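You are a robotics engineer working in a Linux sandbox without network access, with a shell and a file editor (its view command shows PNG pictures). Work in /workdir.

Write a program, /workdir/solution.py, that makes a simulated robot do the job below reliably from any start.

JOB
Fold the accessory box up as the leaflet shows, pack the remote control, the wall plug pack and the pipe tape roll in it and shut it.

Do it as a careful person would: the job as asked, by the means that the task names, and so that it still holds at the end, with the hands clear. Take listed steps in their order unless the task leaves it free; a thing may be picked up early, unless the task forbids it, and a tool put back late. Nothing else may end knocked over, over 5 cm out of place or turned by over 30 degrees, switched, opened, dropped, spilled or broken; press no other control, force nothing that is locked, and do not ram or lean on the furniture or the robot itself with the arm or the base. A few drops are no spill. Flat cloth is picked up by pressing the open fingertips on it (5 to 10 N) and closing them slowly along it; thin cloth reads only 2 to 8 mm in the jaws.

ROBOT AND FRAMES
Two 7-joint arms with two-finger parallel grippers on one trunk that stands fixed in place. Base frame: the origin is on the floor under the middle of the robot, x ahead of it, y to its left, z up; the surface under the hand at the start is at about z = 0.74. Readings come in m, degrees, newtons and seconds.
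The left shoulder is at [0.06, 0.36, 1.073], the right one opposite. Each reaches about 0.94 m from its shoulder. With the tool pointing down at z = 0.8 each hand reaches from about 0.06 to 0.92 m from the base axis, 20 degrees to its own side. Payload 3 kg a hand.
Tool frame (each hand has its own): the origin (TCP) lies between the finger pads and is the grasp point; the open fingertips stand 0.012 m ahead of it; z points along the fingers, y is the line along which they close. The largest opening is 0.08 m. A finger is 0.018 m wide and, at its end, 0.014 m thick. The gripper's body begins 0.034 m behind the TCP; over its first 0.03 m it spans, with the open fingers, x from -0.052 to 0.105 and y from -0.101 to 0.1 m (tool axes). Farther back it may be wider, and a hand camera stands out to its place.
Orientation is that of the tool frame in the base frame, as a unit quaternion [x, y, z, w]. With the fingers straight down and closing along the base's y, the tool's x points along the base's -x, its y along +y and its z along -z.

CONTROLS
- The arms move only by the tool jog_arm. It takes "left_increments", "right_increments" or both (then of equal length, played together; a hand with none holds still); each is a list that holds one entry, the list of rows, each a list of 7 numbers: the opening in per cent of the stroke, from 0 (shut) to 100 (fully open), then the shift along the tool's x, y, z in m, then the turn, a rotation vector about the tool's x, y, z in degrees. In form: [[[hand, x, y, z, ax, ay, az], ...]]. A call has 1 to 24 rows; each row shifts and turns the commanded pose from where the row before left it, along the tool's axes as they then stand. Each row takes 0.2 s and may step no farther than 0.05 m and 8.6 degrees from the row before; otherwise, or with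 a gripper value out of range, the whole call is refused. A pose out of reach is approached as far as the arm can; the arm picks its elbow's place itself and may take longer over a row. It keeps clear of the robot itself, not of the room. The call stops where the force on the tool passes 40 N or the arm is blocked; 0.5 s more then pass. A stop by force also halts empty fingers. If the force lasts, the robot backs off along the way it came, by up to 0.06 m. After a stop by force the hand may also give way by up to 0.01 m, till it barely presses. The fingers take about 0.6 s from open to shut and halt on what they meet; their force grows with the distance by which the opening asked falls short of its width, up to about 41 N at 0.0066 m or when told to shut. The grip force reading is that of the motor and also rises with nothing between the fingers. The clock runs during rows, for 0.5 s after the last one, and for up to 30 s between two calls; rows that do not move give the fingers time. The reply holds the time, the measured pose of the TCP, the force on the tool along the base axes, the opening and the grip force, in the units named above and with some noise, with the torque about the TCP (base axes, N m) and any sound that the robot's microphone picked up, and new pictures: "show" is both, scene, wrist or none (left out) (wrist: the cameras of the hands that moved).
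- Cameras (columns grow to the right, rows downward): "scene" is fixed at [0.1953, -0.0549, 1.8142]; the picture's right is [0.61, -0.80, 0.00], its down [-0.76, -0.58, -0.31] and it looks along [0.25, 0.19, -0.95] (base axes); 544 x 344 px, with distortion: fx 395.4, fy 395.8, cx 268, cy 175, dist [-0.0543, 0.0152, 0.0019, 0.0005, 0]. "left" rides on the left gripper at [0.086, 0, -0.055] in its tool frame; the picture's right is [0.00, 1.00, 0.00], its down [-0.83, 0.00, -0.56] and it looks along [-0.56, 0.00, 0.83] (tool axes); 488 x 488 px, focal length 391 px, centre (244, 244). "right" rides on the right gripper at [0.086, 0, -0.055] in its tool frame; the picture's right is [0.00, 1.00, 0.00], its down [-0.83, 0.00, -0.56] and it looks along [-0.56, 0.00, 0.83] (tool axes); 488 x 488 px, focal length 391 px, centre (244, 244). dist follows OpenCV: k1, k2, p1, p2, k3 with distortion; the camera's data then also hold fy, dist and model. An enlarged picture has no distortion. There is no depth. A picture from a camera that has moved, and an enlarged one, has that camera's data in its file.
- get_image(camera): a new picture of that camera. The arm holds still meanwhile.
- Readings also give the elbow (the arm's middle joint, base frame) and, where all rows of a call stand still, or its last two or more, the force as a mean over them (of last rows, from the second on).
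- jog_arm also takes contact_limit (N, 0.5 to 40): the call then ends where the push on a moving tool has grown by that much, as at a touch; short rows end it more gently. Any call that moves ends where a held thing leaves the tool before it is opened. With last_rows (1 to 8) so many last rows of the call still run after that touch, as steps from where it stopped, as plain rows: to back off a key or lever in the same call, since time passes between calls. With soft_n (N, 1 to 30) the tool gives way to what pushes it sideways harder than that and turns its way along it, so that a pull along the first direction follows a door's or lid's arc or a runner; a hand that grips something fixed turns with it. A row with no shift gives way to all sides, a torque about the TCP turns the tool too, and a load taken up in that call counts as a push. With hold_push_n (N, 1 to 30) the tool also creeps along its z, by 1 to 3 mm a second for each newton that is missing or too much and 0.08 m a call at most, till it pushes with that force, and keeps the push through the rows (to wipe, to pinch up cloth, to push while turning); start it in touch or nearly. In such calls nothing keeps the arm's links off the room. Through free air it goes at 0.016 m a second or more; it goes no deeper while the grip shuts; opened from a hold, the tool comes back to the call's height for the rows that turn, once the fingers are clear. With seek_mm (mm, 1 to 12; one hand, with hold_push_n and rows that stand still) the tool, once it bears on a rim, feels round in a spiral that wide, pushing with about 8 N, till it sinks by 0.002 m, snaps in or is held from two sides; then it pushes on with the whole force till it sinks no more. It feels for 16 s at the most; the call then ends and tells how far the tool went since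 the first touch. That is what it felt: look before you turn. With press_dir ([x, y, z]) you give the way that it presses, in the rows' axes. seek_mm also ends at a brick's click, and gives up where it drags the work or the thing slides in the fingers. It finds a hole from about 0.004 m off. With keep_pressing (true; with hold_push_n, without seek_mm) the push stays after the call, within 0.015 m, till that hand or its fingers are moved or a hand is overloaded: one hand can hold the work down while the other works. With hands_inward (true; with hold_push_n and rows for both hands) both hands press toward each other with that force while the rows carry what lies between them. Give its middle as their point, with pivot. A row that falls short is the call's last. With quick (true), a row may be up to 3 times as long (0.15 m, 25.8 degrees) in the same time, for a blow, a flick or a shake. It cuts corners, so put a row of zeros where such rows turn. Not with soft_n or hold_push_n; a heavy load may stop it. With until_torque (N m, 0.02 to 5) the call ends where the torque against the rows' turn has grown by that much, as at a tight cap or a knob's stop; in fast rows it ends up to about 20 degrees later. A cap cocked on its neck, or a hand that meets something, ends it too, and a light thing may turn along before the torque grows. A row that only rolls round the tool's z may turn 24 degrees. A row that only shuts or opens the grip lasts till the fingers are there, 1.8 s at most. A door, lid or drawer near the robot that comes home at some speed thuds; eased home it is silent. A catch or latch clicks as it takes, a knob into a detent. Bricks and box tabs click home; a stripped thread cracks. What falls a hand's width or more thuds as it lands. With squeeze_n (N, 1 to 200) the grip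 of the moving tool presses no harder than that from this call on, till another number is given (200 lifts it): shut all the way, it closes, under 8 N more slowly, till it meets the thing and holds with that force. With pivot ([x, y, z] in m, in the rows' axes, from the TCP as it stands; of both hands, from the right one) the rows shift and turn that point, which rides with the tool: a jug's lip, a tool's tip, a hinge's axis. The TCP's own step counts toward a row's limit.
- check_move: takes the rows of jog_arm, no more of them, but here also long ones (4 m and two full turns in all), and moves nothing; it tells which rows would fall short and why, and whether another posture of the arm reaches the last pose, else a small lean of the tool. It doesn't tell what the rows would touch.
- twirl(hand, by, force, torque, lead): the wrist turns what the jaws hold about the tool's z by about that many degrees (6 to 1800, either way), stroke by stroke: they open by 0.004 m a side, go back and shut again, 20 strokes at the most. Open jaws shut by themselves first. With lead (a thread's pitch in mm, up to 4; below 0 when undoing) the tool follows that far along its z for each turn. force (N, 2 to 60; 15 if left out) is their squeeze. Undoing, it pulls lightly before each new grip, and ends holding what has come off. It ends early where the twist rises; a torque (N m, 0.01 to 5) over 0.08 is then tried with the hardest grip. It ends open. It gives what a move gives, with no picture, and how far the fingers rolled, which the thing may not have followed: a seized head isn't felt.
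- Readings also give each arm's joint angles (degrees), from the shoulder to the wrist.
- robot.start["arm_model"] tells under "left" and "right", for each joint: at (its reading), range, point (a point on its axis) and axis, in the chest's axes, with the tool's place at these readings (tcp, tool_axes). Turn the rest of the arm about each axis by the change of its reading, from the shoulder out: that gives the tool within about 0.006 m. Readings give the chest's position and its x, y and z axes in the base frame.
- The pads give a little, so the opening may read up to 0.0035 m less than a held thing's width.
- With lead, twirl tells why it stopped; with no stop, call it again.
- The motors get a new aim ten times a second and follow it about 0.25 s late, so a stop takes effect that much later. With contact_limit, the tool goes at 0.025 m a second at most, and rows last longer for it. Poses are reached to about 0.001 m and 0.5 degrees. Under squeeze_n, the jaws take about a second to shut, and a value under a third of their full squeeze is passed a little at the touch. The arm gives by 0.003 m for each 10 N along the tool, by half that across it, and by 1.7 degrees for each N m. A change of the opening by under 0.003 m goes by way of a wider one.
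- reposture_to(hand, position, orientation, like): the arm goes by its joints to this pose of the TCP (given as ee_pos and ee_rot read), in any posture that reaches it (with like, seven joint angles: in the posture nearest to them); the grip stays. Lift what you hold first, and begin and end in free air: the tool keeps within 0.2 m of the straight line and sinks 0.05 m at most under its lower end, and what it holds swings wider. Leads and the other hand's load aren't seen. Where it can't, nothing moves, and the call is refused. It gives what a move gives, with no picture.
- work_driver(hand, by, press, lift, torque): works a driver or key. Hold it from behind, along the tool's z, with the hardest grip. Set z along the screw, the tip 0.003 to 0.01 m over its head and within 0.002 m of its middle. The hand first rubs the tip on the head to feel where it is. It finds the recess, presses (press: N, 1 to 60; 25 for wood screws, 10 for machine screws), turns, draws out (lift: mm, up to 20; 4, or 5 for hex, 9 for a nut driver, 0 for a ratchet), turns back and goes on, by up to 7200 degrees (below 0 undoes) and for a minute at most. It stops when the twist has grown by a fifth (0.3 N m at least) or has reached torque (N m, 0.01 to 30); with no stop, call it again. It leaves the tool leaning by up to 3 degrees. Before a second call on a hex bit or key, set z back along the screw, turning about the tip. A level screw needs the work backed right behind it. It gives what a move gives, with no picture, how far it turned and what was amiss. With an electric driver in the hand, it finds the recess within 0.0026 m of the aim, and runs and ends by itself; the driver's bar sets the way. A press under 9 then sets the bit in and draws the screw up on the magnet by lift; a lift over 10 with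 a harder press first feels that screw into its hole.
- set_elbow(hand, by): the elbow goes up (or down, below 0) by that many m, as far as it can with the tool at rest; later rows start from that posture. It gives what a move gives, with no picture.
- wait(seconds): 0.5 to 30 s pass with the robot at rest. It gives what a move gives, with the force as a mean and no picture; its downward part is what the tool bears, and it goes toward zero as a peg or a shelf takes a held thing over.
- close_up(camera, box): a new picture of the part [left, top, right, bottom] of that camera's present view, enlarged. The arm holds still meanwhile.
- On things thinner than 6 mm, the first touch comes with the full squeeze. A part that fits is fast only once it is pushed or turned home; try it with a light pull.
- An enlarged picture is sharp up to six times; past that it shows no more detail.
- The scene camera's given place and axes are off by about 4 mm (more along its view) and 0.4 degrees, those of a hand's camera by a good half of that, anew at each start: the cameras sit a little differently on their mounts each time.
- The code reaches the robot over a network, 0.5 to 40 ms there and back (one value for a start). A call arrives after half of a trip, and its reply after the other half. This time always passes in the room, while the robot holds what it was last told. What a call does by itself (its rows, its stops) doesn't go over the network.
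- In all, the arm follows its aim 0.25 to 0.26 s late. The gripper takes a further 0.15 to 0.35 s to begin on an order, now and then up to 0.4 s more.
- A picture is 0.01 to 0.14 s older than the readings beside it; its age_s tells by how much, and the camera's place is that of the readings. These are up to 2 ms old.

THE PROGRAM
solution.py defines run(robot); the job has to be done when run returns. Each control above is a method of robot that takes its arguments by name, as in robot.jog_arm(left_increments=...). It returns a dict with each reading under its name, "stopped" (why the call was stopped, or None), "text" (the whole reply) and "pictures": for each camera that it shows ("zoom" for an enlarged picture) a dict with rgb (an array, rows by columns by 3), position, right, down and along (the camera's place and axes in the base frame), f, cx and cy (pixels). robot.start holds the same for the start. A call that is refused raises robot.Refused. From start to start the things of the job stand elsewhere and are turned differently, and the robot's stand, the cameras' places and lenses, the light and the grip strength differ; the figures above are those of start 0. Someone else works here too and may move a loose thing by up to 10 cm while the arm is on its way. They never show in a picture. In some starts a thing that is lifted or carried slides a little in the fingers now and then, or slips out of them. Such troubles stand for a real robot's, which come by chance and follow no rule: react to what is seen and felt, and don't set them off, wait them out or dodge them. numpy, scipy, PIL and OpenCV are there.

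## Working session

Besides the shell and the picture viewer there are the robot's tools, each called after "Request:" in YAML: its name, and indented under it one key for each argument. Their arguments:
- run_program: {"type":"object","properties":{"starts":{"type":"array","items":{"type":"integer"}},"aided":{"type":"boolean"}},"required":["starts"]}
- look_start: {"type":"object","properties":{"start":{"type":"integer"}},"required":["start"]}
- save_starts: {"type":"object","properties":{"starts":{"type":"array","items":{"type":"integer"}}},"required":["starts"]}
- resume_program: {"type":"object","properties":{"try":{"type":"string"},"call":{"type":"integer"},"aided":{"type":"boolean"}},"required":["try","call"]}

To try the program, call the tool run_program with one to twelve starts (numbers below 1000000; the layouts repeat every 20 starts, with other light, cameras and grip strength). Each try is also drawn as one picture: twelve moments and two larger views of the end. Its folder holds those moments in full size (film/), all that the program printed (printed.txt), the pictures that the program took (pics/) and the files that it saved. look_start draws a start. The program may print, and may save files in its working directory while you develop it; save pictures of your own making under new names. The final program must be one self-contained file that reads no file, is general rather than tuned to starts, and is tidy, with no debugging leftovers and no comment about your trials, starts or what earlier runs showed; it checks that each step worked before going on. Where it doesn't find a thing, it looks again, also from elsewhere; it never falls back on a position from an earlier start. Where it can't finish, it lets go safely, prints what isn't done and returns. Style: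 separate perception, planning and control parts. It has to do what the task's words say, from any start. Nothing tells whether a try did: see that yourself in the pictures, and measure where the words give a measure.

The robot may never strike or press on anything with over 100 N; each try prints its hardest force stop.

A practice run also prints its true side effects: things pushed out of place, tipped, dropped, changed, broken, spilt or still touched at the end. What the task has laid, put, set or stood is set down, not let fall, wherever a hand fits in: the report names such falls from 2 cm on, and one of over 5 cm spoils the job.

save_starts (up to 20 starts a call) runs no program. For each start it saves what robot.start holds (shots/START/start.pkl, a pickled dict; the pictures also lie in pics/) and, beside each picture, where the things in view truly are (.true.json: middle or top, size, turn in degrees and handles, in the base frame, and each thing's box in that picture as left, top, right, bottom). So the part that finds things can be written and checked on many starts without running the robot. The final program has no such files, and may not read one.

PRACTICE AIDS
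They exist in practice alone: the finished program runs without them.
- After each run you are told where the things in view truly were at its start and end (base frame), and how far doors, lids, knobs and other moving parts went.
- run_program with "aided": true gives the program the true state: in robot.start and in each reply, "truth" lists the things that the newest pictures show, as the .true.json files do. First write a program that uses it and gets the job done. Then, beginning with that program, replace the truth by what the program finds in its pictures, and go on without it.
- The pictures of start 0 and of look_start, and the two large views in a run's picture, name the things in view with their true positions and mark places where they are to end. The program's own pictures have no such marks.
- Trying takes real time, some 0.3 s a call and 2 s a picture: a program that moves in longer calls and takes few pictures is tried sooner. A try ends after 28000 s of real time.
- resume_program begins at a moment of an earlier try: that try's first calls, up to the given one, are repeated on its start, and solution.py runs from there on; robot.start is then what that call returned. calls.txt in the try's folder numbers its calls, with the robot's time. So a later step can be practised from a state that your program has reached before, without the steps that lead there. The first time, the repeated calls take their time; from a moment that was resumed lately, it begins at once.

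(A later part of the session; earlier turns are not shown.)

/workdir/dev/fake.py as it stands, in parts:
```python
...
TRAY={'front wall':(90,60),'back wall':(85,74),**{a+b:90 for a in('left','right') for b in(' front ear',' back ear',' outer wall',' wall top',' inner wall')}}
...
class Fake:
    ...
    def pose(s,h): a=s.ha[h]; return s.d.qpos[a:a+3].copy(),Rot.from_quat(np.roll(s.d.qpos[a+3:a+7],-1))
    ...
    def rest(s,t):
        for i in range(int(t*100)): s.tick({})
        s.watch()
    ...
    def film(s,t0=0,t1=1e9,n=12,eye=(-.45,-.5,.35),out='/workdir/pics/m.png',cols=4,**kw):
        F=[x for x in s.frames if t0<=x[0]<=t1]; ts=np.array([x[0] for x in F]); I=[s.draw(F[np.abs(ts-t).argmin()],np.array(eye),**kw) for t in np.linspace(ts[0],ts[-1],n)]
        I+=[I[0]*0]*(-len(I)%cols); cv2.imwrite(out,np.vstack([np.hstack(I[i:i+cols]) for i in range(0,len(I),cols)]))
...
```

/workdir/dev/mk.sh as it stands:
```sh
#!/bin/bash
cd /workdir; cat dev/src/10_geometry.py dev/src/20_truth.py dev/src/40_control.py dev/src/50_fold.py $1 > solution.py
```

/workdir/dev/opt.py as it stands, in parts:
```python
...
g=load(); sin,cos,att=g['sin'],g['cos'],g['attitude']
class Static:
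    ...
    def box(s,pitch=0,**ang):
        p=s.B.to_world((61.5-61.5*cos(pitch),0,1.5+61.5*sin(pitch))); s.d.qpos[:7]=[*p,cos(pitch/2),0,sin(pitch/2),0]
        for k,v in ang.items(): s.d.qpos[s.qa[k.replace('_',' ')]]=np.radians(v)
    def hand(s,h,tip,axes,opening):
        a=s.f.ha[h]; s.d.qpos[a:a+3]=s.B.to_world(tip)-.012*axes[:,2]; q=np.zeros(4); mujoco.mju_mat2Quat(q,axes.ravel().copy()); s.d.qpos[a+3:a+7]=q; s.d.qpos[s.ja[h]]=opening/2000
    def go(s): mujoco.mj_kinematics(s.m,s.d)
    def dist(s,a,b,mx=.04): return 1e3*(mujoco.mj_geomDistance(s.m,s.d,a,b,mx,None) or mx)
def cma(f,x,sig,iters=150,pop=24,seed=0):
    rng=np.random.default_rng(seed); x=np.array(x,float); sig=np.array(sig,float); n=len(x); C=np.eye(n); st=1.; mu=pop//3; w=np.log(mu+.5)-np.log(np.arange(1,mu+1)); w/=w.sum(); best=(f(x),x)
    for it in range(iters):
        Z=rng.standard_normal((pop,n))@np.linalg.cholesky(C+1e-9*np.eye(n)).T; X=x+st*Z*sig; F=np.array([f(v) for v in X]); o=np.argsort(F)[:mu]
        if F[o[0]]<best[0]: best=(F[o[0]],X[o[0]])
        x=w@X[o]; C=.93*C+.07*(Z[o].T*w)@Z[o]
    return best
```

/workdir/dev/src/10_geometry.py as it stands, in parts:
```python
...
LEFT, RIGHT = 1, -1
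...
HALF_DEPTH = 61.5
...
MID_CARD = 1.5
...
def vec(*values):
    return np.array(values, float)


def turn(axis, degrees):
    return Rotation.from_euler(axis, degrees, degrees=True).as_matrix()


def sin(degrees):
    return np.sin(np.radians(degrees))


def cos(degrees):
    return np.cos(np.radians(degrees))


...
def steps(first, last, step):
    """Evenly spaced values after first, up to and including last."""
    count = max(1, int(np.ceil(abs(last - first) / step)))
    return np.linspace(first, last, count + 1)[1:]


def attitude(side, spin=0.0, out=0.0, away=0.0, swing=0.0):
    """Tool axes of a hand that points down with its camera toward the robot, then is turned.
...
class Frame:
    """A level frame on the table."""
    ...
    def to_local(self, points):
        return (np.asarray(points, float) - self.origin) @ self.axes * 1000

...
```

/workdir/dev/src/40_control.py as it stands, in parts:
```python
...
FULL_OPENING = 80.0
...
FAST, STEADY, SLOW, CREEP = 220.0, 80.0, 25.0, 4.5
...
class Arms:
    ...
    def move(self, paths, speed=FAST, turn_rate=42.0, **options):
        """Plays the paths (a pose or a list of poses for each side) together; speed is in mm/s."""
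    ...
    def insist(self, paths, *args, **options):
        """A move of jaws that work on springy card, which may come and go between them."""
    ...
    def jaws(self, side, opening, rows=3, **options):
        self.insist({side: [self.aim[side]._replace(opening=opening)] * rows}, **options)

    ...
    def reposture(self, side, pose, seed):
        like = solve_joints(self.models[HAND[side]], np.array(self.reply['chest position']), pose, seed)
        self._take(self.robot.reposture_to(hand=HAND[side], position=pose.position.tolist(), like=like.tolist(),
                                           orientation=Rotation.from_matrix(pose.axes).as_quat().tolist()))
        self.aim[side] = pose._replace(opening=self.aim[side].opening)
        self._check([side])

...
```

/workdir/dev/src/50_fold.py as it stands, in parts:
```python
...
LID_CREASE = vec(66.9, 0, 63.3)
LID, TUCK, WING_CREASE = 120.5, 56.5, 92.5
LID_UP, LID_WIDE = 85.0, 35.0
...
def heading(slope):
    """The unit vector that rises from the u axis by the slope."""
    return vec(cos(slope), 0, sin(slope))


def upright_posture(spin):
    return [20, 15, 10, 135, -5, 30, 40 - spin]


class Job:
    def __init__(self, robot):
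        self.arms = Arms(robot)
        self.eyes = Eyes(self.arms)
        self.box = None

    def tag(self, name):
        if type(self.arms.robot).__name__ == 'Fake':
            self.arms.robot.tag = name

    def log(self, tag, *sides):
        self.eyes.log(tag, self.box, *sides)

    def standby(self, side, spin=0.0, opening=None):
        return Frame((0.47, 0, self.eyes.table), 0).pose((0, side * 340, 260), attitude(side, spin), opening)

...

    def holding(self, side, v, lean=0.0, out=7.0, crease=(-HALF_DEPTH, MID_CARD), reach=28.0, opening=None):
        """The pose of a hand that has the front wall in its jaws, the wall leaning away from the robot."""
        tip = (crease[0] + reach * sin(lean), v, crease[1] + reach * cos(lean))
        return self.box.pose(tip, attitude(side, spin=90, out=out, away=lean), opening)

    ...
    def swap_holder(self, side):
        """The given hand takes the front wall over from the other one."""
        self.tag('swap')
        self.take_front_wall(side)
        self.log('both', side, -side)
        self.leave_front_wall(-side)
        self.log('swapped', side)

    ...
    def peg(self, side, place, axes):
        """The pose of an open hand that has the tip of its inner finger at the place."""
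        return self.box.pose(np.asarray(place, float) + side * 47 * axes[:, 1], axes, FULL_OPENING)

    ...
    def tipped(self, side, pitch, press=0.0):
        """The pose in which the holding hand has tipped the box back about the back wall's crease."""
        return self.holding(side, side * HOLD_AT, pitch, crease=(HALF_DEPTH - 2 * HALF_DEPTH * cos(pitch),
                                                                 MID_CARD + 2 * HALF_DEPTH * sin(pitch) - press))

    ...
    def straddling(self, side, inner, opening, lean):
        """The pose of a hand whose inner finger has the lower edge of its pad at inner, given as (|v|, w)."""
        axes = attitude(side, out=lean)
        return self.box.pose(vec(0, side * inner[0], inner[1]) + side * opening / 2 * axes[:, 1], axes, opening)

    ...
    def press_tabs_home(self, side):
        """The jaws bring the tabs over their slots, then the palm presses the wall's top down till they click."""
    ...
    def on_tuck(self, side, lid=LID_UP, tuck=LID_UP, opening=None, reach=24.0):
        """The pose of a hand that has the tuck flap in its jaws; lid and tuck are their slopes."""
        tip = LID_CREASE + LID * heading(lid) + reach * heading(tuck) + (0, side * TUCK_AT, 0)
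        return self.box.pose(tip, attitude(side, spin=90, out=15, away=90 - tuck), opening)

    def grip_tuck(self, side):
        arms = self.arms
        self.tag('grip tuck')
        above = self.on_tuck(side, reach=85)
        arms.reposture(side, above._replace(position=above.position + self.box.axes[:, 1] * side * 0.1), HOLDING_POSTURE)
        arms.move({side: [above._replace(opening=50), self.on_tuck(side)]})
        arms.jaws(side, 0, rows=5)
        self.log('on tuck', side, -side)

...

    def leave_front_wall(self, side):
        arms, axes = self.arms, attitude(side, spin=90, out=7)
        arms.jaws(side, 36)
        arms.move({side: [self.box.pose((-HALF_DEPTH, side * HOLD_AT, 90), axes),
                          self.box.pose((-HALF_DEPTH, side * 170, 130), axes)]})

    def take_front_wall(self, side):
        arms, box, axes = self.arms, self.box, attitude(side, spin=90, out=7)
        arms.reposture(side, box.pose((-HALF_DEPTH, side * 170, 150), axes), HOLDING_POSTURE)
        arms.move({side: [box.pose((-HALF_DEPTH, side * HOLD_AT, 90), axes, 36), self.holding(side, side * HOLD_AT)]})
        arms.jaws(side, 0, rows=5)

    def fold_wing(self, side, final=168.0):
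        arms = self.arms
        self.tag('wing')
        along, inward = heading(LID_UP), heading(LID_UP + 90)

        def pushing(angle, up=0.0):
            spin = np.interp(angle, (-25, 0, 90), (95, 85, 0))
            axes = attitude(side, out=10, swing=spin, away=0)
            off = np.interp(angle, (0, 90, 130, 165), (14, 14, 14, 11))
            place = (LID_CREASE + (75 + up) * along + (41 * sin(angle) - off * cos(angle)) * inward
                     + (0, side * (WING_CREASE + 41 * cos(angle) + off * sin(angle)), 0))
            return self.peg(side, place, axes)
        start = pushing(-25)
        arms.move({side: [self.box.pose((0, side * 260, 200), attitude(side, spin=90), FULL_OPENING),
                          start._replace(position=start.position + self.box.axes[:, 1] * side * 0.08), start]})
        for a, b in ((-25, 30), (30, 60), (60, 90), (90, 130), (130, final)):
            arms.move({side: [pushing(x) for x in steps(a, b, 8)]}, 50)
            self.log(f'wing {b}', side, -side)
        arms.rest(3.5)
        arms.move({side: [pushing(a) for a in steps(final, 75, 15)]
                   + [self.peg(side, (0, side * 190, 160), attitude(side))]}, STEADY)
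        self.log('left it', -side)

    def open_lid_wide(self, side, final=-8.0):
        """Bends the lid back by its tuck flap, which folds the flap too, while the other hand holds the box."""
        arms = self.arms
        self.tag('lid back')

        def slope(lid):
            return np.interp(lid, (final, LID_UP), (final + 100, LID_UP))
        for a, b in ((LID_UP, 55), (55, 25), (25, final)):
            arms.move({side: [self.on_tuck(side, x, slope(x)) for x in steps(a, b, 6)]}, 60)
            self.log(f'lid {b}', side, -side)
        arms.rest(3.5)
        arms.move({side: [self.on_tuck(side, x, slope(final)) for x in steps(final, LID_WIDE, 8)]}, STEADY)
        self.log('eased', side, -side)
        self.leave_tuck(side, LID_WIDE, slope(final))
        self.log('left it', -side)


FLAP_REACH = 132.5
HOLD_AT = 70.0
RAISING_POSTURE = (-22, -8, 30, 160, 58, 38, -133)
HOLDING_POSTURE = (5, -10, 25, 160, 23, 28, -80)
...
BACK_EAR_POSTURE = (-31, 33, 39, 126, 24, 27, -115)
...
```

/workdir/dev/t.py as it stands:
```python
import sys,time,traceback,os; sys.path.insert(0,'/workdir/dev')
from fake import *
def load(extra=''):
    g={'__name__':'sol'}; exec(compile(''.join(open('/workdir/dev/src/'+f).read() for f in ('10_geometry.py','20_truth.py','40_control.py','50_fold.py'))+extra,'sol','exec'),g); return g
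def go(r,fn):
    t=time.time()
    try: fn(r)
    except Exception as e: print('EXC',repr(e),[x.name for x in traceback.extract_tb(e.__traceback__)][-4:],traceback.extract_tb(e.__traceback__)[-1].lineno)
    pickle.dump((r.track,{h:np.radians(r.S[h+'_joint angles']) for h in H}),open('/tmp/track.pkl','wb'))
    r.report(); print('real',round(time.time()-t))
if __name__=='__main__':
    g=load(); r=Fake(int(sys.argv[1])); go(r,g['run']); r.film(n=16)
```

```bash
cd /workdir/dev; cat opt.py; sed -n 1,60p arms.py
```

```text
"""static clearance optimiser helpers"""
import sys; sys.path.insert(0,'/workdir/dev')
from t import *
g=load(); sin,cos,att=g['sin'],g['cos'],g['attitude']
class Static:
    def __init__(s,c=(.46,0)):
        s.f=Fake(1,items=False,pose=(*c,0),edge=.25); s.m,s.d=s.f.m,s.f.d; s.B=g['Frame']((*c,.74),0); s.G=lambda n:s.m.geom(n).id
        s.qa={k:a for k,a in zip(s.f.names,s.f.qa)}; s.ja={h:[s.m.joint(h+k).qposadr[0] for k in 'ab'] for h in H}
    def box(s,pitch=0,**ang):
        p=s.B.to_world((61.5-61.5*cos(pitch),0,1.5+61.5*sin(pitch))); s.d.qpos[:7]=[*p,cos(pitch/2),0,sin(pitch/2),0]
        for k,v in ang.items(): s.d.qpos[s.qa[k.replace('_',' ')]]=np.radians(v)
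    def hand(s,h,tip,axes,opening):
        a=s.f.ha[h]; s.d.qpos[a:a+3]=s.B.to_world(tip)-.012*axes[:,2]; q=np.zeros(4); mujoco.mju_mat2Quat(q,axes.ravel().copy()); s.d.qpos[a+3:a+7]=q; s.d.qpos[s.ja[h]]=opening/2000
    def go(s): mujoco.mj_kinematics(s.m,s.d)
    def dist(s,a,b,mx=.04): return 1e3*(mujoco.mj_geomDistance(s.m,s.d,a,b,mx,None) or mx)
def cma(f,x,sig,iters=150,pop=24,seed=0):
    rng=np.random.default_rng(seed); x=np.array(x,float); sig=np.array(sig,float); n=len(x); C=np.eye(n); st=1.; mu=pop//3; w=np.log(mu+.5)-np.log(np.arange(1,mu+1)); w/=w.sum(); best=(f(x),x)
    for it in range(iters):
        Z=rng.standard_normal((pop,n))@np.linalg.cholesky(C+1e-9*np.eye(n)).T; X=x+st*Z*sig; F=np.array([f(v) for v in X]); o=np.argsort(F)[:mu]
        if F[o[0]]<best[0]: best=(F[o[0]],X[o[0]])
        x=w@X[o]; C=.93*C+.07*(Z[o].T*w)@Z[o]
    return best
import numpy as np
from kin import Kin,rod
from scipy.spatial.transform import Rotation as Rot
# capsules in the zero posture of the right arm: (joint index, a, b, r)
CAPS=[(0,(0.06,-.36,.80),(0.06,-.36,1.02),.065),(1,(0.06,-.42,1.073),(0.06,-.30,1.073),.065),(2,(0.06,-.36,1.15),(0.075,-.36,1.32),.06),
 (3,(0.142,-.42,1.389),(0.142,-.30,1.389),.06),(4,(0.07,-.36,1.46),(0.06,-.36,1.56),.06),(4,(0.06,-.29,1.57),(0.06,-.27,1.74),.036),
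 (4,(0.06,-.30,1.773),(0.06,-.275,1.773),.05),(5,(0.06,-.37,1.773),(0.06,-.32,1.773),.05),(5,(0.05,-.36,1.773),(-.028,-.36,1.76),.047),
 (6,(-.028,-.36,1.735),(-.028,-.36,1.86),.046),(6,(-.028,-.435,1.912),(-.028,-.285,1.912),.032)]
CN=['l1','l2','l3','elbow','l5a','l5b','bulge','l6','l6b','l7','hand']
class Arm(Kin):
    def __init__(s,hand):
        super().__init__(hand); T0=s.fk(np.zeros(7))[4]; m=np.array([1,1 if hand=='right' else -1,1]); s.caps=[]
        for j,a,b,r in CAPS:
            R,t=T0[j]; s.caps.append((j,R.T@(m*a-t),R.T@(m*b-t),r))
    def capsules(s,q):
        T=s.fk(q)[4]; return [(T[j][0]@a+T[j][1],T[j][0]@b+T[j][1],r) for j,a,b,r in s.caps]
def segd(p1,q1,p2,q2):
    d1=q1-p1;d2=q2-p2;r=p1-p2;a=d1@d1;e=d2@d2;f=d2@r;c=d1@r;b=d1@d2;den=a*e-b*b
    s=min(1,max(0,(b*f-c*e)/den)) if den>1e-12 else 0; t=(b*s+f)/e
    if t<0:t=0;s=min(1,max(0,-c/a))
    elif t>1:t=1;s=min(1,max(0,(b-c)/a))
    d=p1+d1*s-p2-d2*t; return (d@d)**.5
def gap(CL,CR):
    return min((segd(a,b,c,d)-r-r2,CN[i],CN[j]) for i,(a,b,r) in enumerate(CL) if i>2 for j,(c,d,r2) in enumerate(CR) if j>2)
def slide(k,q,p,R,n=20):
    p0,R0=k.fk(q)[:2]; rv=Rot.from_matrix(R@R0.T).as_rotvec()
    for i in range(1,n+1): q,ok=k.ik(p0+(p-p0)*i/n,Rot.from_rotvec(rv*i/n).as_matrix()@R0,q)
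    return q,ok
if __name__=='__main__':
    import pickle
    from lib0 import *
    S=pickle.load(open('/workdir/shots/1/start.pkl','rb')); L,Rr=Arm('left'),Arm('right')
    class B: c=A(0.458,-0.0152,0.74); B=rz(2.55)
    def Wp(u,v,w,R): return W(B,u,v,w,R)[:2]
    for RL,pts in ((DOWN,[(-95,-45,3,DOWN),(-73,-70,3,DOWN),(-30,-100,3,DOWN),(-16,-130,3,DOWN),(-45,-45,3,ry(-20)@DOWN)]),(ry(25)@DOWN,[(-100,-45,35,DOWN)])):
        ql,_=slide(L,np.radians(S['left_joint angles']),*Wp(35,-10,3,RL)); print(np.degrees(ql).round(1))
        for u,v,w,R in pts:
            q,_=slide(Rr,np.radians(S['right_joint angles']),*Wp(-138,-45,100,DOWN)); q,_=slide(Rr,q,*Wp(u,v,w,R))
            print(u,v,np.degrees(q).round(1),gap(L.capsules(ql),Rr.capsules(q)))
```

```bash
cd /workdir/dev; cat > /tmp/ow.py <<'E'
import sys; sys.path.insert(0,'/workdir/dev')
from opt import *
S=Static(); G=S.G; m,d=S.m,S.d
pan=[G(k) for k in PAN]+[G('table')]; wing=G('left lid wing')
parts=[G('left '+k) for k in('body','block','camera','stalk','wrist')]
hold=[G('right '+k) for k in('body','block','camera','stalk','wrist')]
def place(psi,p,x):
    spin,out,away,rad,off,r=x
    S.box(p,front_wall=90,back_wall=85,left_lid_wing=psi,**{a+'_'+b:90 for a in('left','right') for b in('front_ear','back_ear','outer_wall','wall_top','inner_wall')})
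    R=g['turn']('y',p); o=np.array([61.5,0,1.5]); al=R@g['heading'](85); nn=R@g['heading'](175); c=o+R@(g['LID_CREASE']-o)
    ax=att(1,spin=spin,out=out,away=away)
    pl=c+r*al+(rad*sin(psi)-off*cos(psi))*nn+[0,92.5+rad*cos(psi)+off*sin(psi),0]
    S.hand('left',pl+47*ax[:,1],ax,80)
    S.hand('right',o+R@np.array([-123,-70,28]),att(-1,spin=90,out=7,away=p),3); S.go(); return c,al,nn
def ev(psi,p,x,verbose=False):
    c,al,nn=place(psi,p,x); ft=np.zeros(6); best=(99,None)
    for k in('tip b','finger b'):
        D=1e3*mujoco.mj_geomDistance(m,d,G('left '+k),wing,.06,ft)
        if D<best[0]: best=(D,S.B.to_local(ft[3:]).copy(),k)
    if best[1] is None: return 1e4
    q=best[1]-c; r=q@al; dep=(q@nn)*sin(psi)+(q[1]-92.5)*cos(psi)
    cl=min((S.dist(a,b,.02),m.geom(a).name,m.geom(b).name) for a in parts+[G('left tip a'),G('left finger a')] for b in pan)
    cl2=min(S.dist(G('left '+k),b,.02) for k in('tip b','finger b') for b in pan if b!=wing)
    if verbose: print(psi,p,np.round(x).astype(int).tolist(),'gap %.1f r %.0f d %.0f'%(best[0],r,dep),best[2],'clear %.0f'%cl[0],cl[1:],'%.0f'%cl2,'hh %.0f'%min(S.dist(a,b,.1) for a in parts for b in hold))
    return (best[0]-1)**2*3+max(0,r*abs(cos(psi))-1.25*dep)**2*.5+max(0,12-cl[0])**2*2+max(0,8-cl2)**2+max(0,x[3]-43)**2+max(0,36-x[3])**2+max(0,52-x[5])**2+max(0,x[5]-75)**2
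P=float(sys.argv[1])
ref={-20:(97,31,0),10:(78,28,0),45:(50,24,-3),75:(22,19,-6),105:(0,10,-8),135:(-3,3,-8),165:(0,0,-8)}
for psi,a in ref.items():
    p=np.interp(psi,(45,120),(0,P))
    f=lambda x:ev(psi,p,x)+.02*(x[0]-a[0])**2+.06*((x[1]-a[1])**2+(x[2]-a[2])**2)+max(0,-10-x[2])**2+.02*(x[5]-58)**2+.05*(x[3]-42)**2
    b=cma(f,[*a,42,14,58],[8,4,4,2,2,3],iters=40,pop=18); ev(psi,p,b[1],True)
E
time python /tmp/ow.py 15
```

```text
-20 0.0 [129, 45, 8, 45, 25, 58] gap 0.4 r 68 d 54 finger b clear 20 ('left block', 'back wall') 20 hh 100
10 0.0 [67, 28, 0, 43, 22, 56] gap 0.9 r 71 d 53 finger b clear 20 ('left block', 'back wall') 20 hh 100
45 0.0 [45, 24, -2, 41, 17, 60] gap 1.1 r 79 d 53 finger b clear 13 ('left body', 'left lid wing') 20 hh 100
75 6.0 [24, 20, -6, 39, 17, 59] gap 1.0 r 82 d 43 finger b clear 12 ('left body', 'left lid wing') 20 hh 100
105 12.0 [2, 11, -9, 43, 16, 59] gap 0.9 r 82 d 49 finger b clear 20 ('left block', 'back wall') 20 hh 98
135 15.0 [-4, 2, -8, 41, 15, 55] gap 1.2 r 76 d 53 finger b clear 20 ('left block', 'back wall') 20 hh 72
165 15.0 [-12, 1, -10, 42, 12, 54] gap 1.1 r 59 d 45 tip b clear 12 ('left block', 'lid') 13 hh 60
real	0m11.483s
user	0m10.950s
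sys	0m0.227s
```

```bash
cd /workdir/dev; python - <<'E'
s=open('src/50_fold.py').read()
a=s.index("    def fold_wing(self")
b=s.index("    def open_lid_wide")
s=s[:a]+'''    def fold_wing(self, side, final=180.0):
        """Presses a wing flat on the lid, touching it low so that the lid itself hardly bends."""
        arms, other = self.arms, -side
        self.tag('wing')

        def blend(angle, *values):
            return np.interp(angle, (-20, 10, 45, 75, 105, 135, 165, 180), values)

        def pitch(angle):
            return blend(angle, 0, 0, 0, 5, 10, 12, 12, 12)

        def pushing(angle, out=0.0):
            axes = attitude(side, spin=blend(angle, 97, 70, 45, 24, 2, -4, -6, -6),
                            out=blend(angle, 33, 28, 24, 20, 11, 2, 0, 0),
                            away=blend(angle, 2, 0, -2, -6, -9, -8, -8, -6))
            slope = LID_UP - pitch(angle) + blend(angle, 0, 3, 3, 0, -3, -9, -15, -21)
            radius, off = 42, blend(angle, 24, 22, 17, 17, 16, 15, 12, 12)
            place = (tipped_back(LID_CREASE, pitch(angle)) + 57 * heading(slope)
                     + (radius * sin(angle) - off * cos(angle)) * heading(slope + 90)
                     + (0, side * (WING_CREASE + radius * cos(angle) + off * sin(angle) + out), 0))
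            return self.peg(side, place, axes)

        def sweep(angles, speed):
            arms.move({side: [pushing(a) for a in angles], other: [self.tipped(other, pitch(a)) for a in angles]}, speed)
        arms.reposture(side, pushing(-20, 90), BACK_EAR_POSTURE)
        arms.move({side: pushing(-20)._replace(opening=FULL_OPENING)})
        for a, b in ((-20, 30), (30, 60), (60, 90), (90, 130), (130, 160), (160, final)):
            sweep(steps(a, b, 8), 50)
            self.log(f'wing {b}', side, other)
        arms.rest(1)
        sweep(steps(final, 75, 15), STEADY)
        arms.move({side: self.peg(side, (0, side * 190, 160), attitude(side)), other: self.tipped(other, 0)})
        self.log('left it', other)

'''+s[b:]
s=s.replace('''def upright_posture(spin):''','''def tipped_back(point, pitch):
    """Where a point of the box is when the box is tipped back about the back wall's crease."""
    pivot = vec(HALF_DEPTH, 0, MID_CARD)
    return pivot + turn('y', pitch) @ (point - pivot)


def upright_posture(spin):''')
open('src/50_fold.py','w').write(s)
E
cat > /tmp/l.py <<'E'
import sys; sys.path.insert(0,'/workdir/dev')
from t import *
g=load('''
QUIET=('lbe','lfe','liw','low','lwt','rbe','rfe','riw','row','rwt')
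def part(robot):
    job=Job(robot); job.box=job.eyes.box(); side=RIGHT
    job.arms.reposture(-side, job.standby(-side), upright_posture(0))
    job.take_front_wall(side)
    job.fold_wing(-side)
    job.swap_holder(-side)
    job.fold_wing(side)
    job.grip_tuck(side)
    job.open_lid_wide(side)
    job.leave_front_wall(-side)
    job.log('end')
''')
r=Fake(1,items=False,mu=.55,pose=(.46,0,0),edge=.25,folds=TRAY); go(r,g['part']); r.film(t0=float(sys.argv[1]),t1=float(sys.argv[2]),n=12,eye=(-.55,-.35,.35))
E
python /tmp/l.py 10 70
```

```text
  13.4 wing 30 box [-1, -2, 3] y0.1 t1 bw=92 fw=90 llw=7 l=4 | l [104.1, 163.4, 109.8] F[1, 2, 0] o79.8 q-16,21,34,134,33,25,-70 | r [-61.9, -70.8, 29.8] F[-1, -2, 1] o2.3 q17,22,19,149,-9,7,-46
  14.7 wing 60 box [-1, -2, 7] y0.3 t1 bw=92 fw=92 llw=31 l=6 | l [76.2, 165.4, 110.0] F[2, 3, 0] o79.7 q-11,16,32,140,36,19,-50 | r [-60.9, -71.2, 34.6] F[-2, -3, -1] o2.3 q12,21,24,148,-7,11,-49
  16.0 wing 90 box [1, -2, 12] y-0.3 t7 bw=92 fw=91 llw=74 l=2 | l [60.4, 154.5, 116.6] F[1, 3, 0] o79.7 q1,12,24,144,28,14,-18 | r [-57.1, -71.3, 45.3] F[-1, -3, 0] o2.3 q5,21,30,145,-2,19,-54
  17.5 wing 130 box [3, -3, 16] y-1.0 t11 bw=83 fw=90 llw=123 | l [62.9, 125.2, 127.2] F[0, 3, 0] o79.8 q23,11,4,140,-4,20,33 | r [-53.2, -71.4, 54.1] F[0, -3, 1] o2.4 q1,21,33,142,2,26,-58
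  18.8 wing 160 box [4, -2, 17] y-1.4 t12 bw=83 fw=90 llw=153 l=-6 | l [81.3, 105.3, 122.8] F[-2, 3, 1] o79.8 q26,15,2,134,-10,24,42 | r [-52.5, -70.7, 55.6] F[1, -2, 2] o2.4 q1,21,34,142,2,26,-58
  19.9 wing 180.0 box [4, -2, 16] y-1.5 t13 bw=83 fw=89 llw=180 l=-9 | l [99.3, 98.0, 113.2] F[-2, 2, 1] o79.8 q26,20,2,128,-8,27,40 | r [-52.3, -70.3, 55.9] F[1, -1, 3] o2.4 q1,21,34,142,2,26,-58
  24.7 left it box [0, -1, 3] y-0.2 t1 bw=83 fw=90 llw=103 | r [-61.7, -70.2, 29.8] F[0, 0, 1] o2.3 q16,22,19,149,-10,7,-46
  30.1 both box [0, -1, 2] y-0.0 bw=83 fw=90 llw=130 l=-2 | l [-61.5, 70.1, 29.6] F[0, 0, 0] o2.3 q17,22,19,149,-9,7,-46 | r [-61.6, -70.0, 30.2] F[0, 0, 2] o2.3 q16,22,19,149,-10,7,-46
  32.7 swapped box [0, -1, 2] y-0.0 t1 bw=83 fw=89 llw=129 l=-3 | l [-61.5, 70.2, 29.9] F[0, 0, 1] o2.3 q17,22,19,149,-9,7,-46
  37.8 wing 30 box [-2, -2, 4] y-0.8 t1 bw=90 fw=90 llw=152 l=3 rlw=10 | r [104.5, -163.0, 109.5] F[2, -2, 0] o79.8 q-16,21,34,134,33,25,-70 | l [-62.4, 70.6, 29.4] F[-2, 2, 0] o2.4 q17,22,19,149,-9,7,-46
  39.1 wing 60 box [-1, -2, 8] y-0.3 t2 bw=91 fw=90 llw=153 l=2 rlw=42 | r [76.1, -165.4, 109.6] F[2, -3, -1] o79.7 q-11,16,32,140,36,19,-50 | l [-60.8, 71.2, 35.0] F[-2, 3, 0] o2.4 q12,21,24,148,-7,11,-49
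  40.4 wing 90 box [1, -1, 14] y0.2 t7 bw=90 fw=90 llw=150 rlw=79 | r [60.6, -154.9, 116.4] F[1, -4, -1] o79.7 q1,12,24,144,28,14,-18 | l [-57.3, 71.6, 45.4] F[-1, 4, 0] o2.3 q5,21,30,145,-2,19,-54
  41.9 wing 130 box [3, -1, 17] y0.7 t12 bw=83 fw=89 llw=132 rlw=125 | r [62.9, -125.0, 127.2] F[0, -2, 0] o79.8 q23,11,4,140,-4,20,33 | l [-53.3, 71.0, 54.4] F[0, 2, 1] o2.4 q1,21,33,142,2,26,-58
  43.2 wing 160 box [4, -1, 17] y1.0 t13 bw=83 fw=89 llw=120 l=-7 rlw=154 | r [81.4, -105.2, 122.6] F[-2, -2, 1] o79.8 q26,15,2,134,-10,24,42 | l [-52.6, 70.4, 55.8] F[1, 1, 3] o2.4 q1,21,34,142,2,26,-58
  44.3 wing 180.0 box [4, -1, 17] y1.1 t13 bw=83 fw=88 llw=112 l=-9 rlw=179 | r [99.4, -97.9, 113.1] F[-2, -1, 1] o79.9 q26,20,2,128,-8,27,40 | l [-52.5, 70.1, 55.9] F[1, 0, 3] o2.4 q1,21,34,142,2,26,-58
  49.1 left it box [0, -1, 3] y0.4 t1 bw=83 fw=88 llw=110 l=-9 rlw=103 | l [-61.9, 70.5, 30.5] F[-1, 1, 2] o2.3 q16,22,19,149,-10,7,-46
  54.7 on tuck box [0, -1, 3] y0.3 t2 bw=83 fw=88 llw=103 l=-16 rlw=103 tf=46 | r [79.7, -45.2, 212.0] F[0, 0, 10] o-0.0 q6,12,24,123,16,44,-71 | l [-61.7, 70.3, 31.1] F[0, 1, 4] o2.3 q16,22,19,149,-10,7,-46
  57.2 lid 55 box [0, -1, 3] y0.2 t1 bw=83 fw=88 llw=103 l=-37 rlw=103 tf=42 | r [138.8, -45.0, 189.7] F[3, 0, 8] o-0.0 q7,21,22,114,10,42,-70 | l [-61.7, 70.4, 30.3] F[-1, 1, 2] o2.3 q16,22,19,149,-10,7,-46
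  59.7 lid 25 box [0, -1, 3] y0.2 t2 bw=83 fw=88 llw=103 l=-52 rlw=103 tf=14 | r [176.1, -45.0, 138.9] F[0, 0, 2] o-0.0 q8,30,19,108,7,37,-71 | l [-61.7, 70.4, 30.8] F[0, 1, 3] o2.3 q16,22,19,149,-10,7,-46
  61.4 lid -8.0 box [0, -1, 3] y0.2 t1 bw=83 fw=88 llw=103 l=-80 rlw=103 tf=14 | r [185.5, -45.0, 71.2] F[0, 0, 2] o-0.0 q10,38,17,108,5,28,-72 | l [-61.7, 70.3, 30.6] F[-1, 1, 2] o2.3 q16,22,19,149,-10,7,-46
  66.6 eased box [0, -1, 3] y0.2 t1 bw=83 fw=89 llw=103 l=-48 rlw=103 tf=16 | r [164.8, -45.0, 156.4] F[0, 0, 0] o-0.0 q8,26,20,113,7,34,-70 | l [-61.6, 70.2, 29.9] F[0, 0, 1] o2.3 q16,22,19,149,-10,7,-46
  69.4 left it box [0, -1, 3] y0.1 t1 bw=83 fw=89 llw=103 l=-48 rlw=103 tf=16 | l [-61.6, 70.2, 29.9] F[0, 0, 1] o2.3 q16,22,19,149,-10,7,-46
  72.0 end box [4, -2, 1] y-0.5 bw=83 fw=83 llw=103 l=-46 rlw=103 tf=16
               gap 0.279 bulge bulge lim 14 r4 low 0.115 rl7 side 0.48  right body/right wall top 6@5; right body/right inner wall 7@5; right body/right front ear 9@5; right body/right outer wall 9@5
wing           gap 0.07 bulge bulge lim 22 l4 low 0.114 ll7 side 0.54  left body/left lid wing 0@33; right body/right lid wing 1@35; right body/lid 4@14; right body/right wall top 5@14
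swap           gap 0.08 l7 l7 lim 14 l4 low 0.114 ll7 side 0.48  left body/left lid wing 0@28; left body/left wall top 5@29; right body/right wall top 6@30; left body/left inner wall 7@29
grip tuck      gap 0.103 l6b hand lim 23 r4 low 0.114 ll7 side 0.48  left body/left lid wing 0@49; left body/left wall top 5@49; left body/left inner wall 6@52; left body/front wall 7@52
lid back       gap 0.103 l6b bulge lim 14 l4 low 0.114 ll7 side 0.48  right body/right lid wing 1@61; left body/left wall top 4@66; left body/left inner wall 6@55; left body/left outer wall 7@55
TOUCH 28.6 ('swap', 'left body', 'left lid wing')
TOUCH 32.9 ('wing', 'left body', 'left lid wing')
TOUCH 49.3 ('grip tuck', 'left body', 'left lid wing')
calls 44 time 72 hardest 28
real 16
```

```bash
cd /workdir/dev; python - <<'E'
s=open('src/50_fold.py').read()
s=s.replace('''    def holding(self, side, v, lean=0.0, out=7.0, crease=(-HALF_DEPTH, MID_CARD), reach=28.0, opening=None):
        """The pose of a hand that has the front wall in its jaws, the wall leaning away from the robot."""
        tip = (crease[0] + reach * sin(lean), v, crease[1] + reach * cos(lean))
''','''    def holding(self, side, v, lean=0.0, crease=(-HALF_DEPTH, MID_CARD), reach=28.0, opening=None):
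        """The pose of a hand that has the front wall in its jaws, the wall leaning away from the robot."""
        tip = (crease[0] + reach * sin(lean), v, crease[1] + reach * cos(lean))
        out = np.interp(abs(v), (HOLD_INSIDE_WING, HOLD_AT), (3, 7))
''')
s=s.replace("HOLD_AT = 70.0","HOLD_AT, HOLD_INSIDE_WING = 70.0, 56.0")
s=s.replace("""        self.box = None
""","""        self.box = None
        self.hold_at = {LEFT: HOLD_AT, RIGHT: -HOLD_AT}
""",1)
s=s.replace("return self.holding(side, side * HOLD_AT, pitch, crease","return self.holding(side, self.hold_at[side], pitch, crease")
a=s.index("    def leave_front_wall")
b=s.index("    def fold_wing(")
s=s[:a]+'''    def leave_front_wall(self, side):
        arms, axes = self.arms, attitude(side, spin=90, out=5)
        arms.jaws(side, 36)
        v = self.hold_at[side]
        arms.move({side: [self.box.pose((-HALF_DEPTH, v, 85), axes), self.box.pose((-100, v, 110), axes),
                          self.box.pose((-100, side * 170, 130), axes)]})

    def take_front_wall(self, side):
        arms, box, axes = self.arms, self.box, attitude(side, spin=90, out=5)
        v = self.hold_at[side]
        arms.reposture(side, box.pose((-95, side * 170, 150), axes), HOLDING_POSTURE)
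        arms.move({side: [box.pose((-95, v, 110), axes, 36), box.pose((-HALF_DEPTH, v, 85), axes), self.holding(side, v)]})
        arms.jaws(side, 0, rows=5)

'''+s[b:]
s=s.replace("""        self.log('left it', other)

    def open_lid_wide""","""        self.hold_at[side] = side * HOLD_INSIDE_WING
        self.log('left it', other)

    def open_lid_wide""")
s=s.replace("""        above = self.on_tuck(side, reach=85)
        arms.reposture(side, above._replace(position=above.position + self.box.axes[:, 1] * side * 0.1), HOLDING_POSTURE)
        arms.move({side: [above._replace(opening=50), self.on_tuck(side)]})
        arms.jaws(side, 0, rows=5)
""","""        above = self.on_tuck(side, lid, lid, FULL_OPENING, reach=85)
        arms.reposture(side, above._replace(position=above.position + self.box.axes[:, 1] * side * 0.1), HOLDING_POSTURE)
        arms.move({side: [above, self.on_tuck(side, lid, lid)]})
        arms.jaws(side, 0, rows=6)
""").replace("def grip_tuck(self, side):","def grip_tuck(self, side, lid=LID_UP - 7):")
s=s.replace("((LID_UP, 55), (55, 25), (25, final))","((LID_UP - 7, 55), (55, 25), (25, final))").replace("(final, LID_UP), (final + 100, LID_UP))","(final, LID_UP - 7), (final + 100, LID_UP - 7))")
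open('src/50_fold.py','w').write(s)
E
python /tmp/l.py 45 75 | cut -c1-250 | tail -24
```

```text
  41.2 wing 90 box [0, 0, 11] y-0.0 t8 bw=83 fw=88 llw=117 l=-7 rlw=79 | r [60.9, -154.2, 116.7] F[2, -2, 0] o79.8 q1,12,24,144,28,14,-18 | l [-57.5, 57.1, 46.6] F[-2, 2, 3] o2.3 q4,23,32,142,-13,24,-43
  42.7 wing 130 box [3, 0, 16] y0.8 t12 bw=83 fw=89 llw=116 l=-8 rlw=114 | r [62.1, -124.9, 126.9] F[-2, -2, 0] o79.8 q23,11,4,140,-4,20,33 | l [-52.6, 56.2, 55.2] F[1, 1, 3] o2.4 q1,23,35,139,-8,30,-48
  44.0 wing 160 box [3, 0, 16] y1.0 t13 bw=83 fw=89 llw=108 l=-10 rlw=148 | r [80.8, -104.6, 122.3] F[-3, -1, 0] o79.9 q26,15,2,134,-10,24,42 | l [-52.0, 55.9, 55.9] F[2, 0, 3] o2.4 q0,24,35,139,-8,30,-48
  45.1 wing 180.0 box [3, 0, 15] y0.9 t13 bw=83 fw=89 llw=106 l=-10 rlw=177 | r [99.1, -97.6, 112.8] F[-3, -1, 0] o79.9 q26,20,2,128,-8,27,40 | l [-52.0, 55.9, 55.9] F[2, 0, 3] o2.4 q0,24,35,139,-8,30,-48
  49.9 left it box [1, 1, 2] y0.4 t1 bw=83 fw=88 llw=106 l=-10 rlw=102 | l [-61.6, 56.5, 30.7] F[0, 1, 3] o2.3 q16,23,21,145,-24,13,-32
  55.6 on tuck box [0, 0, 3] y-0.0 t1 bw=83 fw=89 llw=100 l=-2 rlw=100 tf=-2 | r [96.9, -44.9, 204.7] F[2, 1, -1] o-0.1 q6,18,23,115,15,53,-70 | l [-61.7, 55.8, 30.0] F[-1, -1, 0] o2.3 q16,23,21,145,-24,13,-32
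  56.9 lid 55 box [5, 0, 3] y0.3 t2 bw=82 fw=87 llw=100 l=-18 rlw=100 tf=18 | r [136.1, -44.1, 183.7] F[-14, 6, -12] o-0.2 q7,24,21,109,12,49,-70 | l [-57.7, 55.0, 32.1] F[11, -6, 7] o2.4 q16,23,21,145,-24,13,-32
  59.4 lid 25 box [3, 1, 2] y0.4 t1 bw=83 fw=88 llw=100 l=-52 rlw=100 tf=56 | r [176.6, -45.1, 139.3] F[10, -3, 8] o-0.0 q8,32,19,106,8,41,-71 | l [-59.4, 55.8, 31.0] F[0, 3, 0] o2.4 q16,23,21,145,-24,13,-32
  61.1 lid -8.0 box [-2, 1, 2] y0.0 bw=84 fw=90 llw=100 l=-86 rlw=100 tf=94 | r [186.9, -45.9, 71.7] F[15, -5, 2] o-0.1 q10,38,17,108,6,28,-72 | l [-63.4, 56.7, 29.8] F[-8, 4, -2] o2.3 q16,23,21,145,-24,13,-32
  66.3 eased box [2, 1, 3] y0.3 bw=83 fw=89 llw=100 l=-43 rlw=100 tf=52 | r [163.7, -45.2, 155.4] F[7, -3, 3] o1.6 q9,26,19,113,8,34,-71 | l [-60.4, 56.1, 30.2] F[-4, 3, -1] o2.3 q16,23,21,145,-24,13,-32
  69.1 left it box [1, 1, 2] y0.0 bw=83 fw=89 llw=100 l=-45 rlw=100 tf=52 | l [-61.2, 56.1, 29.9] F[1, 0, 1] o2.3 q16,23,21,145,-24,13,-32
  72.1 end box [5, 0, 1] y-0.7 bw=83 fw=83 llw=100 l=-45 rlw=100 tf=52
               gap 0.273 bulge l7 lim 10 r4 low 0.115 rl7 side 0.48  right body/right wall top 6@5; right body/right inner wall 7@5; right body/right front ear 9@5; right body/right outer wall 9@5
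wing           gap 0.057 l7 bulge lim 16 r4 low 0.115 ll7 side 0.54  right body/lid 0@14; left body/left lid wing 0@34; right body/right lid wing 1@14; left body/lid 4@15
swap           gap 0.055 l7 l7 lim 9 r4 low 0.115 ll7 side 0.48  left body/left lid wing 0@28; right body/right wall top 6@31; right body/right inner wall 7@31; right body/front wall 8@31
grip tuck      gap 0.091 l7 hand lim 24 r4 low 0.115 ll7 side 0.48  left body/left lid wing -1@54; right body/tuck flap 9@54; left body/front wall 10@50
lid back       gap 0.08 l7 bulge lim 9 l4 low 0.115 ll7 side 0.48  right body/tuck flap 0@57; left body/left lid wing 1@56; right body/right lid wing 2@61; left body/front wall 10@56
TOUCH 14.3 ('wing', 'lid', 'right body')
TOUCH 28.2 ('swap', 'left body', 'left lid wing')
TOUCH 33.5 ('wing', 'left body', 'left lid wing')
TOUCH 50.1 ('grip tuck', 'left body', 'left lid wing')
TOUCH 57.1 ('lid back', 'right body', 'tuck flap')
calls 44 time 72 hardest 37
real 26
```

```bash
cd /workdir/dev; cat > x.py <<'E'


def run(robot):
    global QUIET
    job = Job(robot); arms = job.arms
    box = job.box = Frame((0.46, 0, 0.74), 0)
    side = LEFT
    arms.aim[RIGHT] = job.tipped(RIGHT, 0, 5)._replace(opening=0, position=arms.aim[RIGHT].position)
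    arms.insist({side: [job.straddling(side, (84, 27), 22, 0)] * 2}, 20)
    job.press_tabs_home(side)
    arms.jaws(side, 26)
    arms.move({side: [box.pose((0, side * 100.3, 90), attitude(side)), box.pose((0, side * 170, 140), attitude(side))]}, show='both')
    arms.move({RIGHT: job.holding(RIGHT, -HOLD_AT)}, 20)
    job.log('rolled', RIGHT)
    QUIET = ('lbe', 'lfe', 'low', 'rbe', 'rfe', 'row')
    job.fold_wing(LEFT)
    arms.jaws(LEFT, 80, rows=1, show='both')
    job.swap_holder(LEFT)
    job.fold_wing(RIGHT)
    arms.jaws(RIGHT, 80, rows=1, show='both')
    job.grip_tuck(RIGHT)
    job.open_lid_wide(RIGHT)
    job.leave_front_wall(LEFT)
    arms.move({LEFT: job.standby(LEFT), RIGHT: job.standby(RIGHT)}, show='both')
    job.log('end')
E
./mk.sh dev/x.py
```

```text
(no output)
```

Request:
resume_program:
  try: "runs/036_start1"
  call: 131
  aided: true

```text
start 1: the program ran to its end; ended at 375 s after 50 calls; force stops 0; side effects: none; picture: runs/037_start1/film.png
truly, at the start (base frame, m): accessory box middle [0.458, -0.015, 0.741], turned -87.0 degrees; remote control middle [0.672, 0.346, 0.749], turned 169.0 degrees; accessory box inside top [0.462, -0.015, 0.743], turned -87.0 degrees; wall plug pack middle [0.729, -0.217, 0.751], turned 1.0 degrees; pipe tape roll middle [0.408, -0.331, 0.752], turned 105.0 degrees; accessory box left lid wing middle [0.638, 0.108, 0.741], turned to 0.0 degrees (shut 90.0, open 0.0); accessory box left back ear middle [0.544, 0.116, 0.741], turned to 0.0 degrees (shut 90.0, open 0.0); accessory box left inner wall middle [0.449, 0.189, 0.741], turned to 0.0 degrees (shut 90.0, open 0.0); accessory box left wall top middle [0.451, 0.155, 0.741], turned to 0.0 degrees (shut 90.0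, open 0.0); accessory box left outer wall middle [0.452, 0.12, 0.741], turned to 0.0 degrees (shut 90.0, open 0.0); accessory box right inner wall middle [0.467, -0.219, 0.741], turned to 0.0 degrees (shut 90.0, open 0.0); accessory box lid middle [0.643, -0.007, 0.741], turned to -0.0 degrees (shut 90.0, open 0.0); accessory box right wall top middle [0.466, -0.185, 0.741], turned to 0.0 degrees (shut 90.0, open 0.0); accessory box back wall middle [0.551, -0.011, 0.741], turned to -0.0 degrees (shut 90.0, open 0.0); accessory box tuck flap middle [0.73, -0.003, 0.741], turned to -0.0 degrees (shut 90.0, open 0.0); accessory box right outer wall middle [0.464, -0.15, 0.741], turned to 0.0 degrees (shut 90.0, open 0.0)
truly, at the end (base frame, m): accessory box middle [0.46, -0.001, 0.741], turned -90.0 degrees; remote control middle [0.672, 0.346, 0.749], turned 169.0 degrees; accessory box inside top [0.464, -0.001, 0.743], turned -90.0 degrees; wall plug pack middle [0.729, -0.217, 0.751], turned 1.0 degrees; pipe tape roll middle [0.408, -0.331, 0.752], turned 105.0 degrees; accessory box left lid wing middle [0.561, 0.094, 0.86], turned to 84.1 degrees (shut 90.0, open 0.0); accessory box right lid wing middle [0.562, -0.09, 0.86], turned to 96.5 degrees (shut 90.0, open 0.0); accessory box right wall top middle [0.461, -0.101, 0.805], turned to 79.3 degrees (shut 90.0, open 0.0); accessory box left wall top middle [0.46, 0.099, 0.805], turned to 81.2 degrees (shut 90.0, open 0.0); accessory box left outer wall middle [0.46, 0.103, 0.773], turned to 89.6 degrees (shut 90.0, open 0.0); accessory box right inner wall middle [0.461, -0.097, 0.775], turned to 99.9 degrees (shut 90.0, open 0.0); accessory box left inner wall middle [0.46, 0.095, 0.775], turned to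 98.1 degrees (shut 90.0, open 0.0); accessory box tuck flap middle [0.621, 0.0, 0.905], turned to 55.8 degrees (shut 90.0, open 0.0); accessory box lid middle [0.575, -0.001, 0.841], turned to -47.3 degrees (shut 90.0, open 0.0); accessory box back wall middle [0.525, -0.001, 0.773], turned to 84.8 degrees (shut 90.0, open 0.0); accessory box front wall middle [0.398, -0.001, 0.773], turned to 87.7 degrees (shut 90.0, open 0.0)
truly, parts that move: accessory box left lid wing turns from 90 (shut) to 0 (open) degrees: 0 at the start, 0 to 172 on the way, 84.1 at the end; accessory box left back ear turns from 90 (shut) to 0 (open) degrees: 0 at the start, 0 to 0 on the way, 0 at the end; accessory box left inner wall turns from 90 (shut) to 0 (open) degrees: 0 at the start, 0 to 108.5 on the way, 98.1 at the end; accessory box left wall top turns from 90 (shut) to 0 (open) degrees: 0 at the start, 0 to 81.2 on the way, 81.2 at the end; accessory box left outer wall turns from 90 (shut) to 0 (open) degrees: 0 at the start, 0 to 90.5 on the way, 89.6 at the end; accessory box right inner wall turns from 90 (shut) to 0 (open) degrees: 0 at the start, 0 to 99.9 on the way, 99.9 at the end; accessory box lid turns from 90 (shut) to 0 (open) degrees: -0 at the start, -89.1 to 6.7 on the way, -47.3 at the end; accessory box right wall top turns from 90 (shut) to 0 (open) degrees: 0 at the start, 0 to 79.7 on the way, 79.3 at the end
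140,37,19,-51 | l [-60.6, 55.1, 34.8] F[-1, 2, 0] o2.7 q14,22,23,144,-17,15,-38
 335.0 wing 90 box [2, -1, 13] y0.6 t9 bw=87 fw=88 liw=98 llw=84 lwt=81 l=2 riw=100 rlw=80 rwt=79 | r [60.7, -153.4, 117.5] F[0, -2, -1] o79.4 q0,12,24,144,28,14,-17 | l [-56.8, 55.3, 45.3] F[0, 1, 1] o2.7 q7,22,30,142,-10,23,-45
 336.5 wing 130 box [4, 1, 17] y1.2 t13 bw=87 fw=88 liw=98 llw=84 lwt=81 riw=100 rlw=126 rwt=79 | r [63.0, -123.1, 128.5] F[0, -2, -1] o79.3 q22,11,5,140,-4,20,33 | l [-53.2, 56.4, 54.1] F[1, 2, 1] o2.7 q3,22,33,139,-6,29,-49
 337.9 wing 160 box [4, 1, 17] y1.8 t14 bw=87 fw=88 liw=98 lwt=81 l=-4 riw=100 rlw=168 rwt=79 | r [82.3, -104.2, 122.8] F[0, -2, 1] o79.4 q26,15,2,133,-10,24,42 | l [-53.1, 56.6, 54.5] F[1, 2, 1] o2.7 q3,23,33,139,-5,30,-49
 339.0 wing 180.0 box [4, 2, 16] y2.4 t14 bw=84 fw=88 liw=98 lwt=81 l=-11 riw=100 rlw=172 rwt=79 | r [99.6, -97.8, 114.1] F[-2, -2, 3] o79.3 q24,19,4,128,-8,27,40 | l [-53.0, 56.5, 55.1] F[2, 2, 3] o2.7 q4,23,33,139,-6,30,-49
 344.6 left it box [0, -1, 4] y0.0 t2 bw=84 fw=88 liw=98 llw=84 lwt=81 riw=100 rlw=96 rwt=79 | l [-61.5, 55.6, 29.9] F[-1, 0, 2] o2.7 q18,22,19,145,-21,13,-34
 352.2 on tuck box [0, -1, 4] y0.0 t2 bw=84 fw=88 llw=84 riw=100 rlw=96 rwt=79 tf=-2 | r [95.7, -45.2, 205.3] F[0, -1, 0] o2.6 q5,18,24,115,15,53,-70 | l [-61.5, 55.5, 30.2] F[-1, 0, 0] o2.7 q18,22,18,145,-21,13,-34
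 353.6 lid 55 box [1, -1, 4] y0.6 t2 bw=84 fw=87 llw=84 l=-23 riw=100 rlw=96 rwt=79 tf=22 | r [140.2, -45.1, 188.6] F[0, 2, 8] o2.6 q6,24,22,109,11,50,-70 | l [-60.9, 55.3, 30.4] F[0, -1, 4] o2.7 q18,22,18,145,-21,13,-34
 356.1 lid 25 box [0, -1, 4] y0.0 t2 bw=84 fw=87 llw=84 l=-55 riw=100 rlw=96 rwt=79 tf=59 | r [179.4, -45.7, 141.4] F[2, -1, 5] o2.4 q8,32,20,105,8,42,-71 | l [-61.6, 55.8, 30.0] F[-2, 1, 2] o2.7 q19,22,18,145,-21,13,-34
 358.0 lid -8.0 box [-1, -1, 4] y0.0 t2 bw=84 fw=88 llw=84 l=-89 riw=100 rlw=96 rwt=79 tf=99 | r [187.5, -46.8, 72.3] F[6, -1, 2] o2.4 q9,38,18,108,5,28,-71 | l [-62.5, 55.8, 29.8] F[-4, 2, 1] o2.9 q19,22,18,145,-21,13,-34
 363.8 eased box [0, -1, 3] y0.0 t2 bw=85 fw=88 llw=84 l=-48 riw=100 rlw=96 rwt=79 tf=58 | r [165.7, -45.8, 156.0] F[3, -1, 2] o2.6 q8,26,20,113,7,34,-70 | l [-62.1, 55.8, 29.5] F[-3, 1, 1] o2.9 q19,22,18,145,-21,13,-34
 367.9 left it box [1, -1, 4] y0.0 t2 bw=85 fw=88 llw=84 l=-48 riw=100 rlw=96 rwt=79 tf=56 | l [-61.2, 55.7, 29.7] F[0, 1, 1] o2.9 q18,22,18,145,-21,13,-34
 374.5 end box [0, -1, 1] y0.0 bw=85 fw=88 liw=98 llw=84 lwt=81 l=-47 riw=100 rlw=96 rwt=79 tf=56
```

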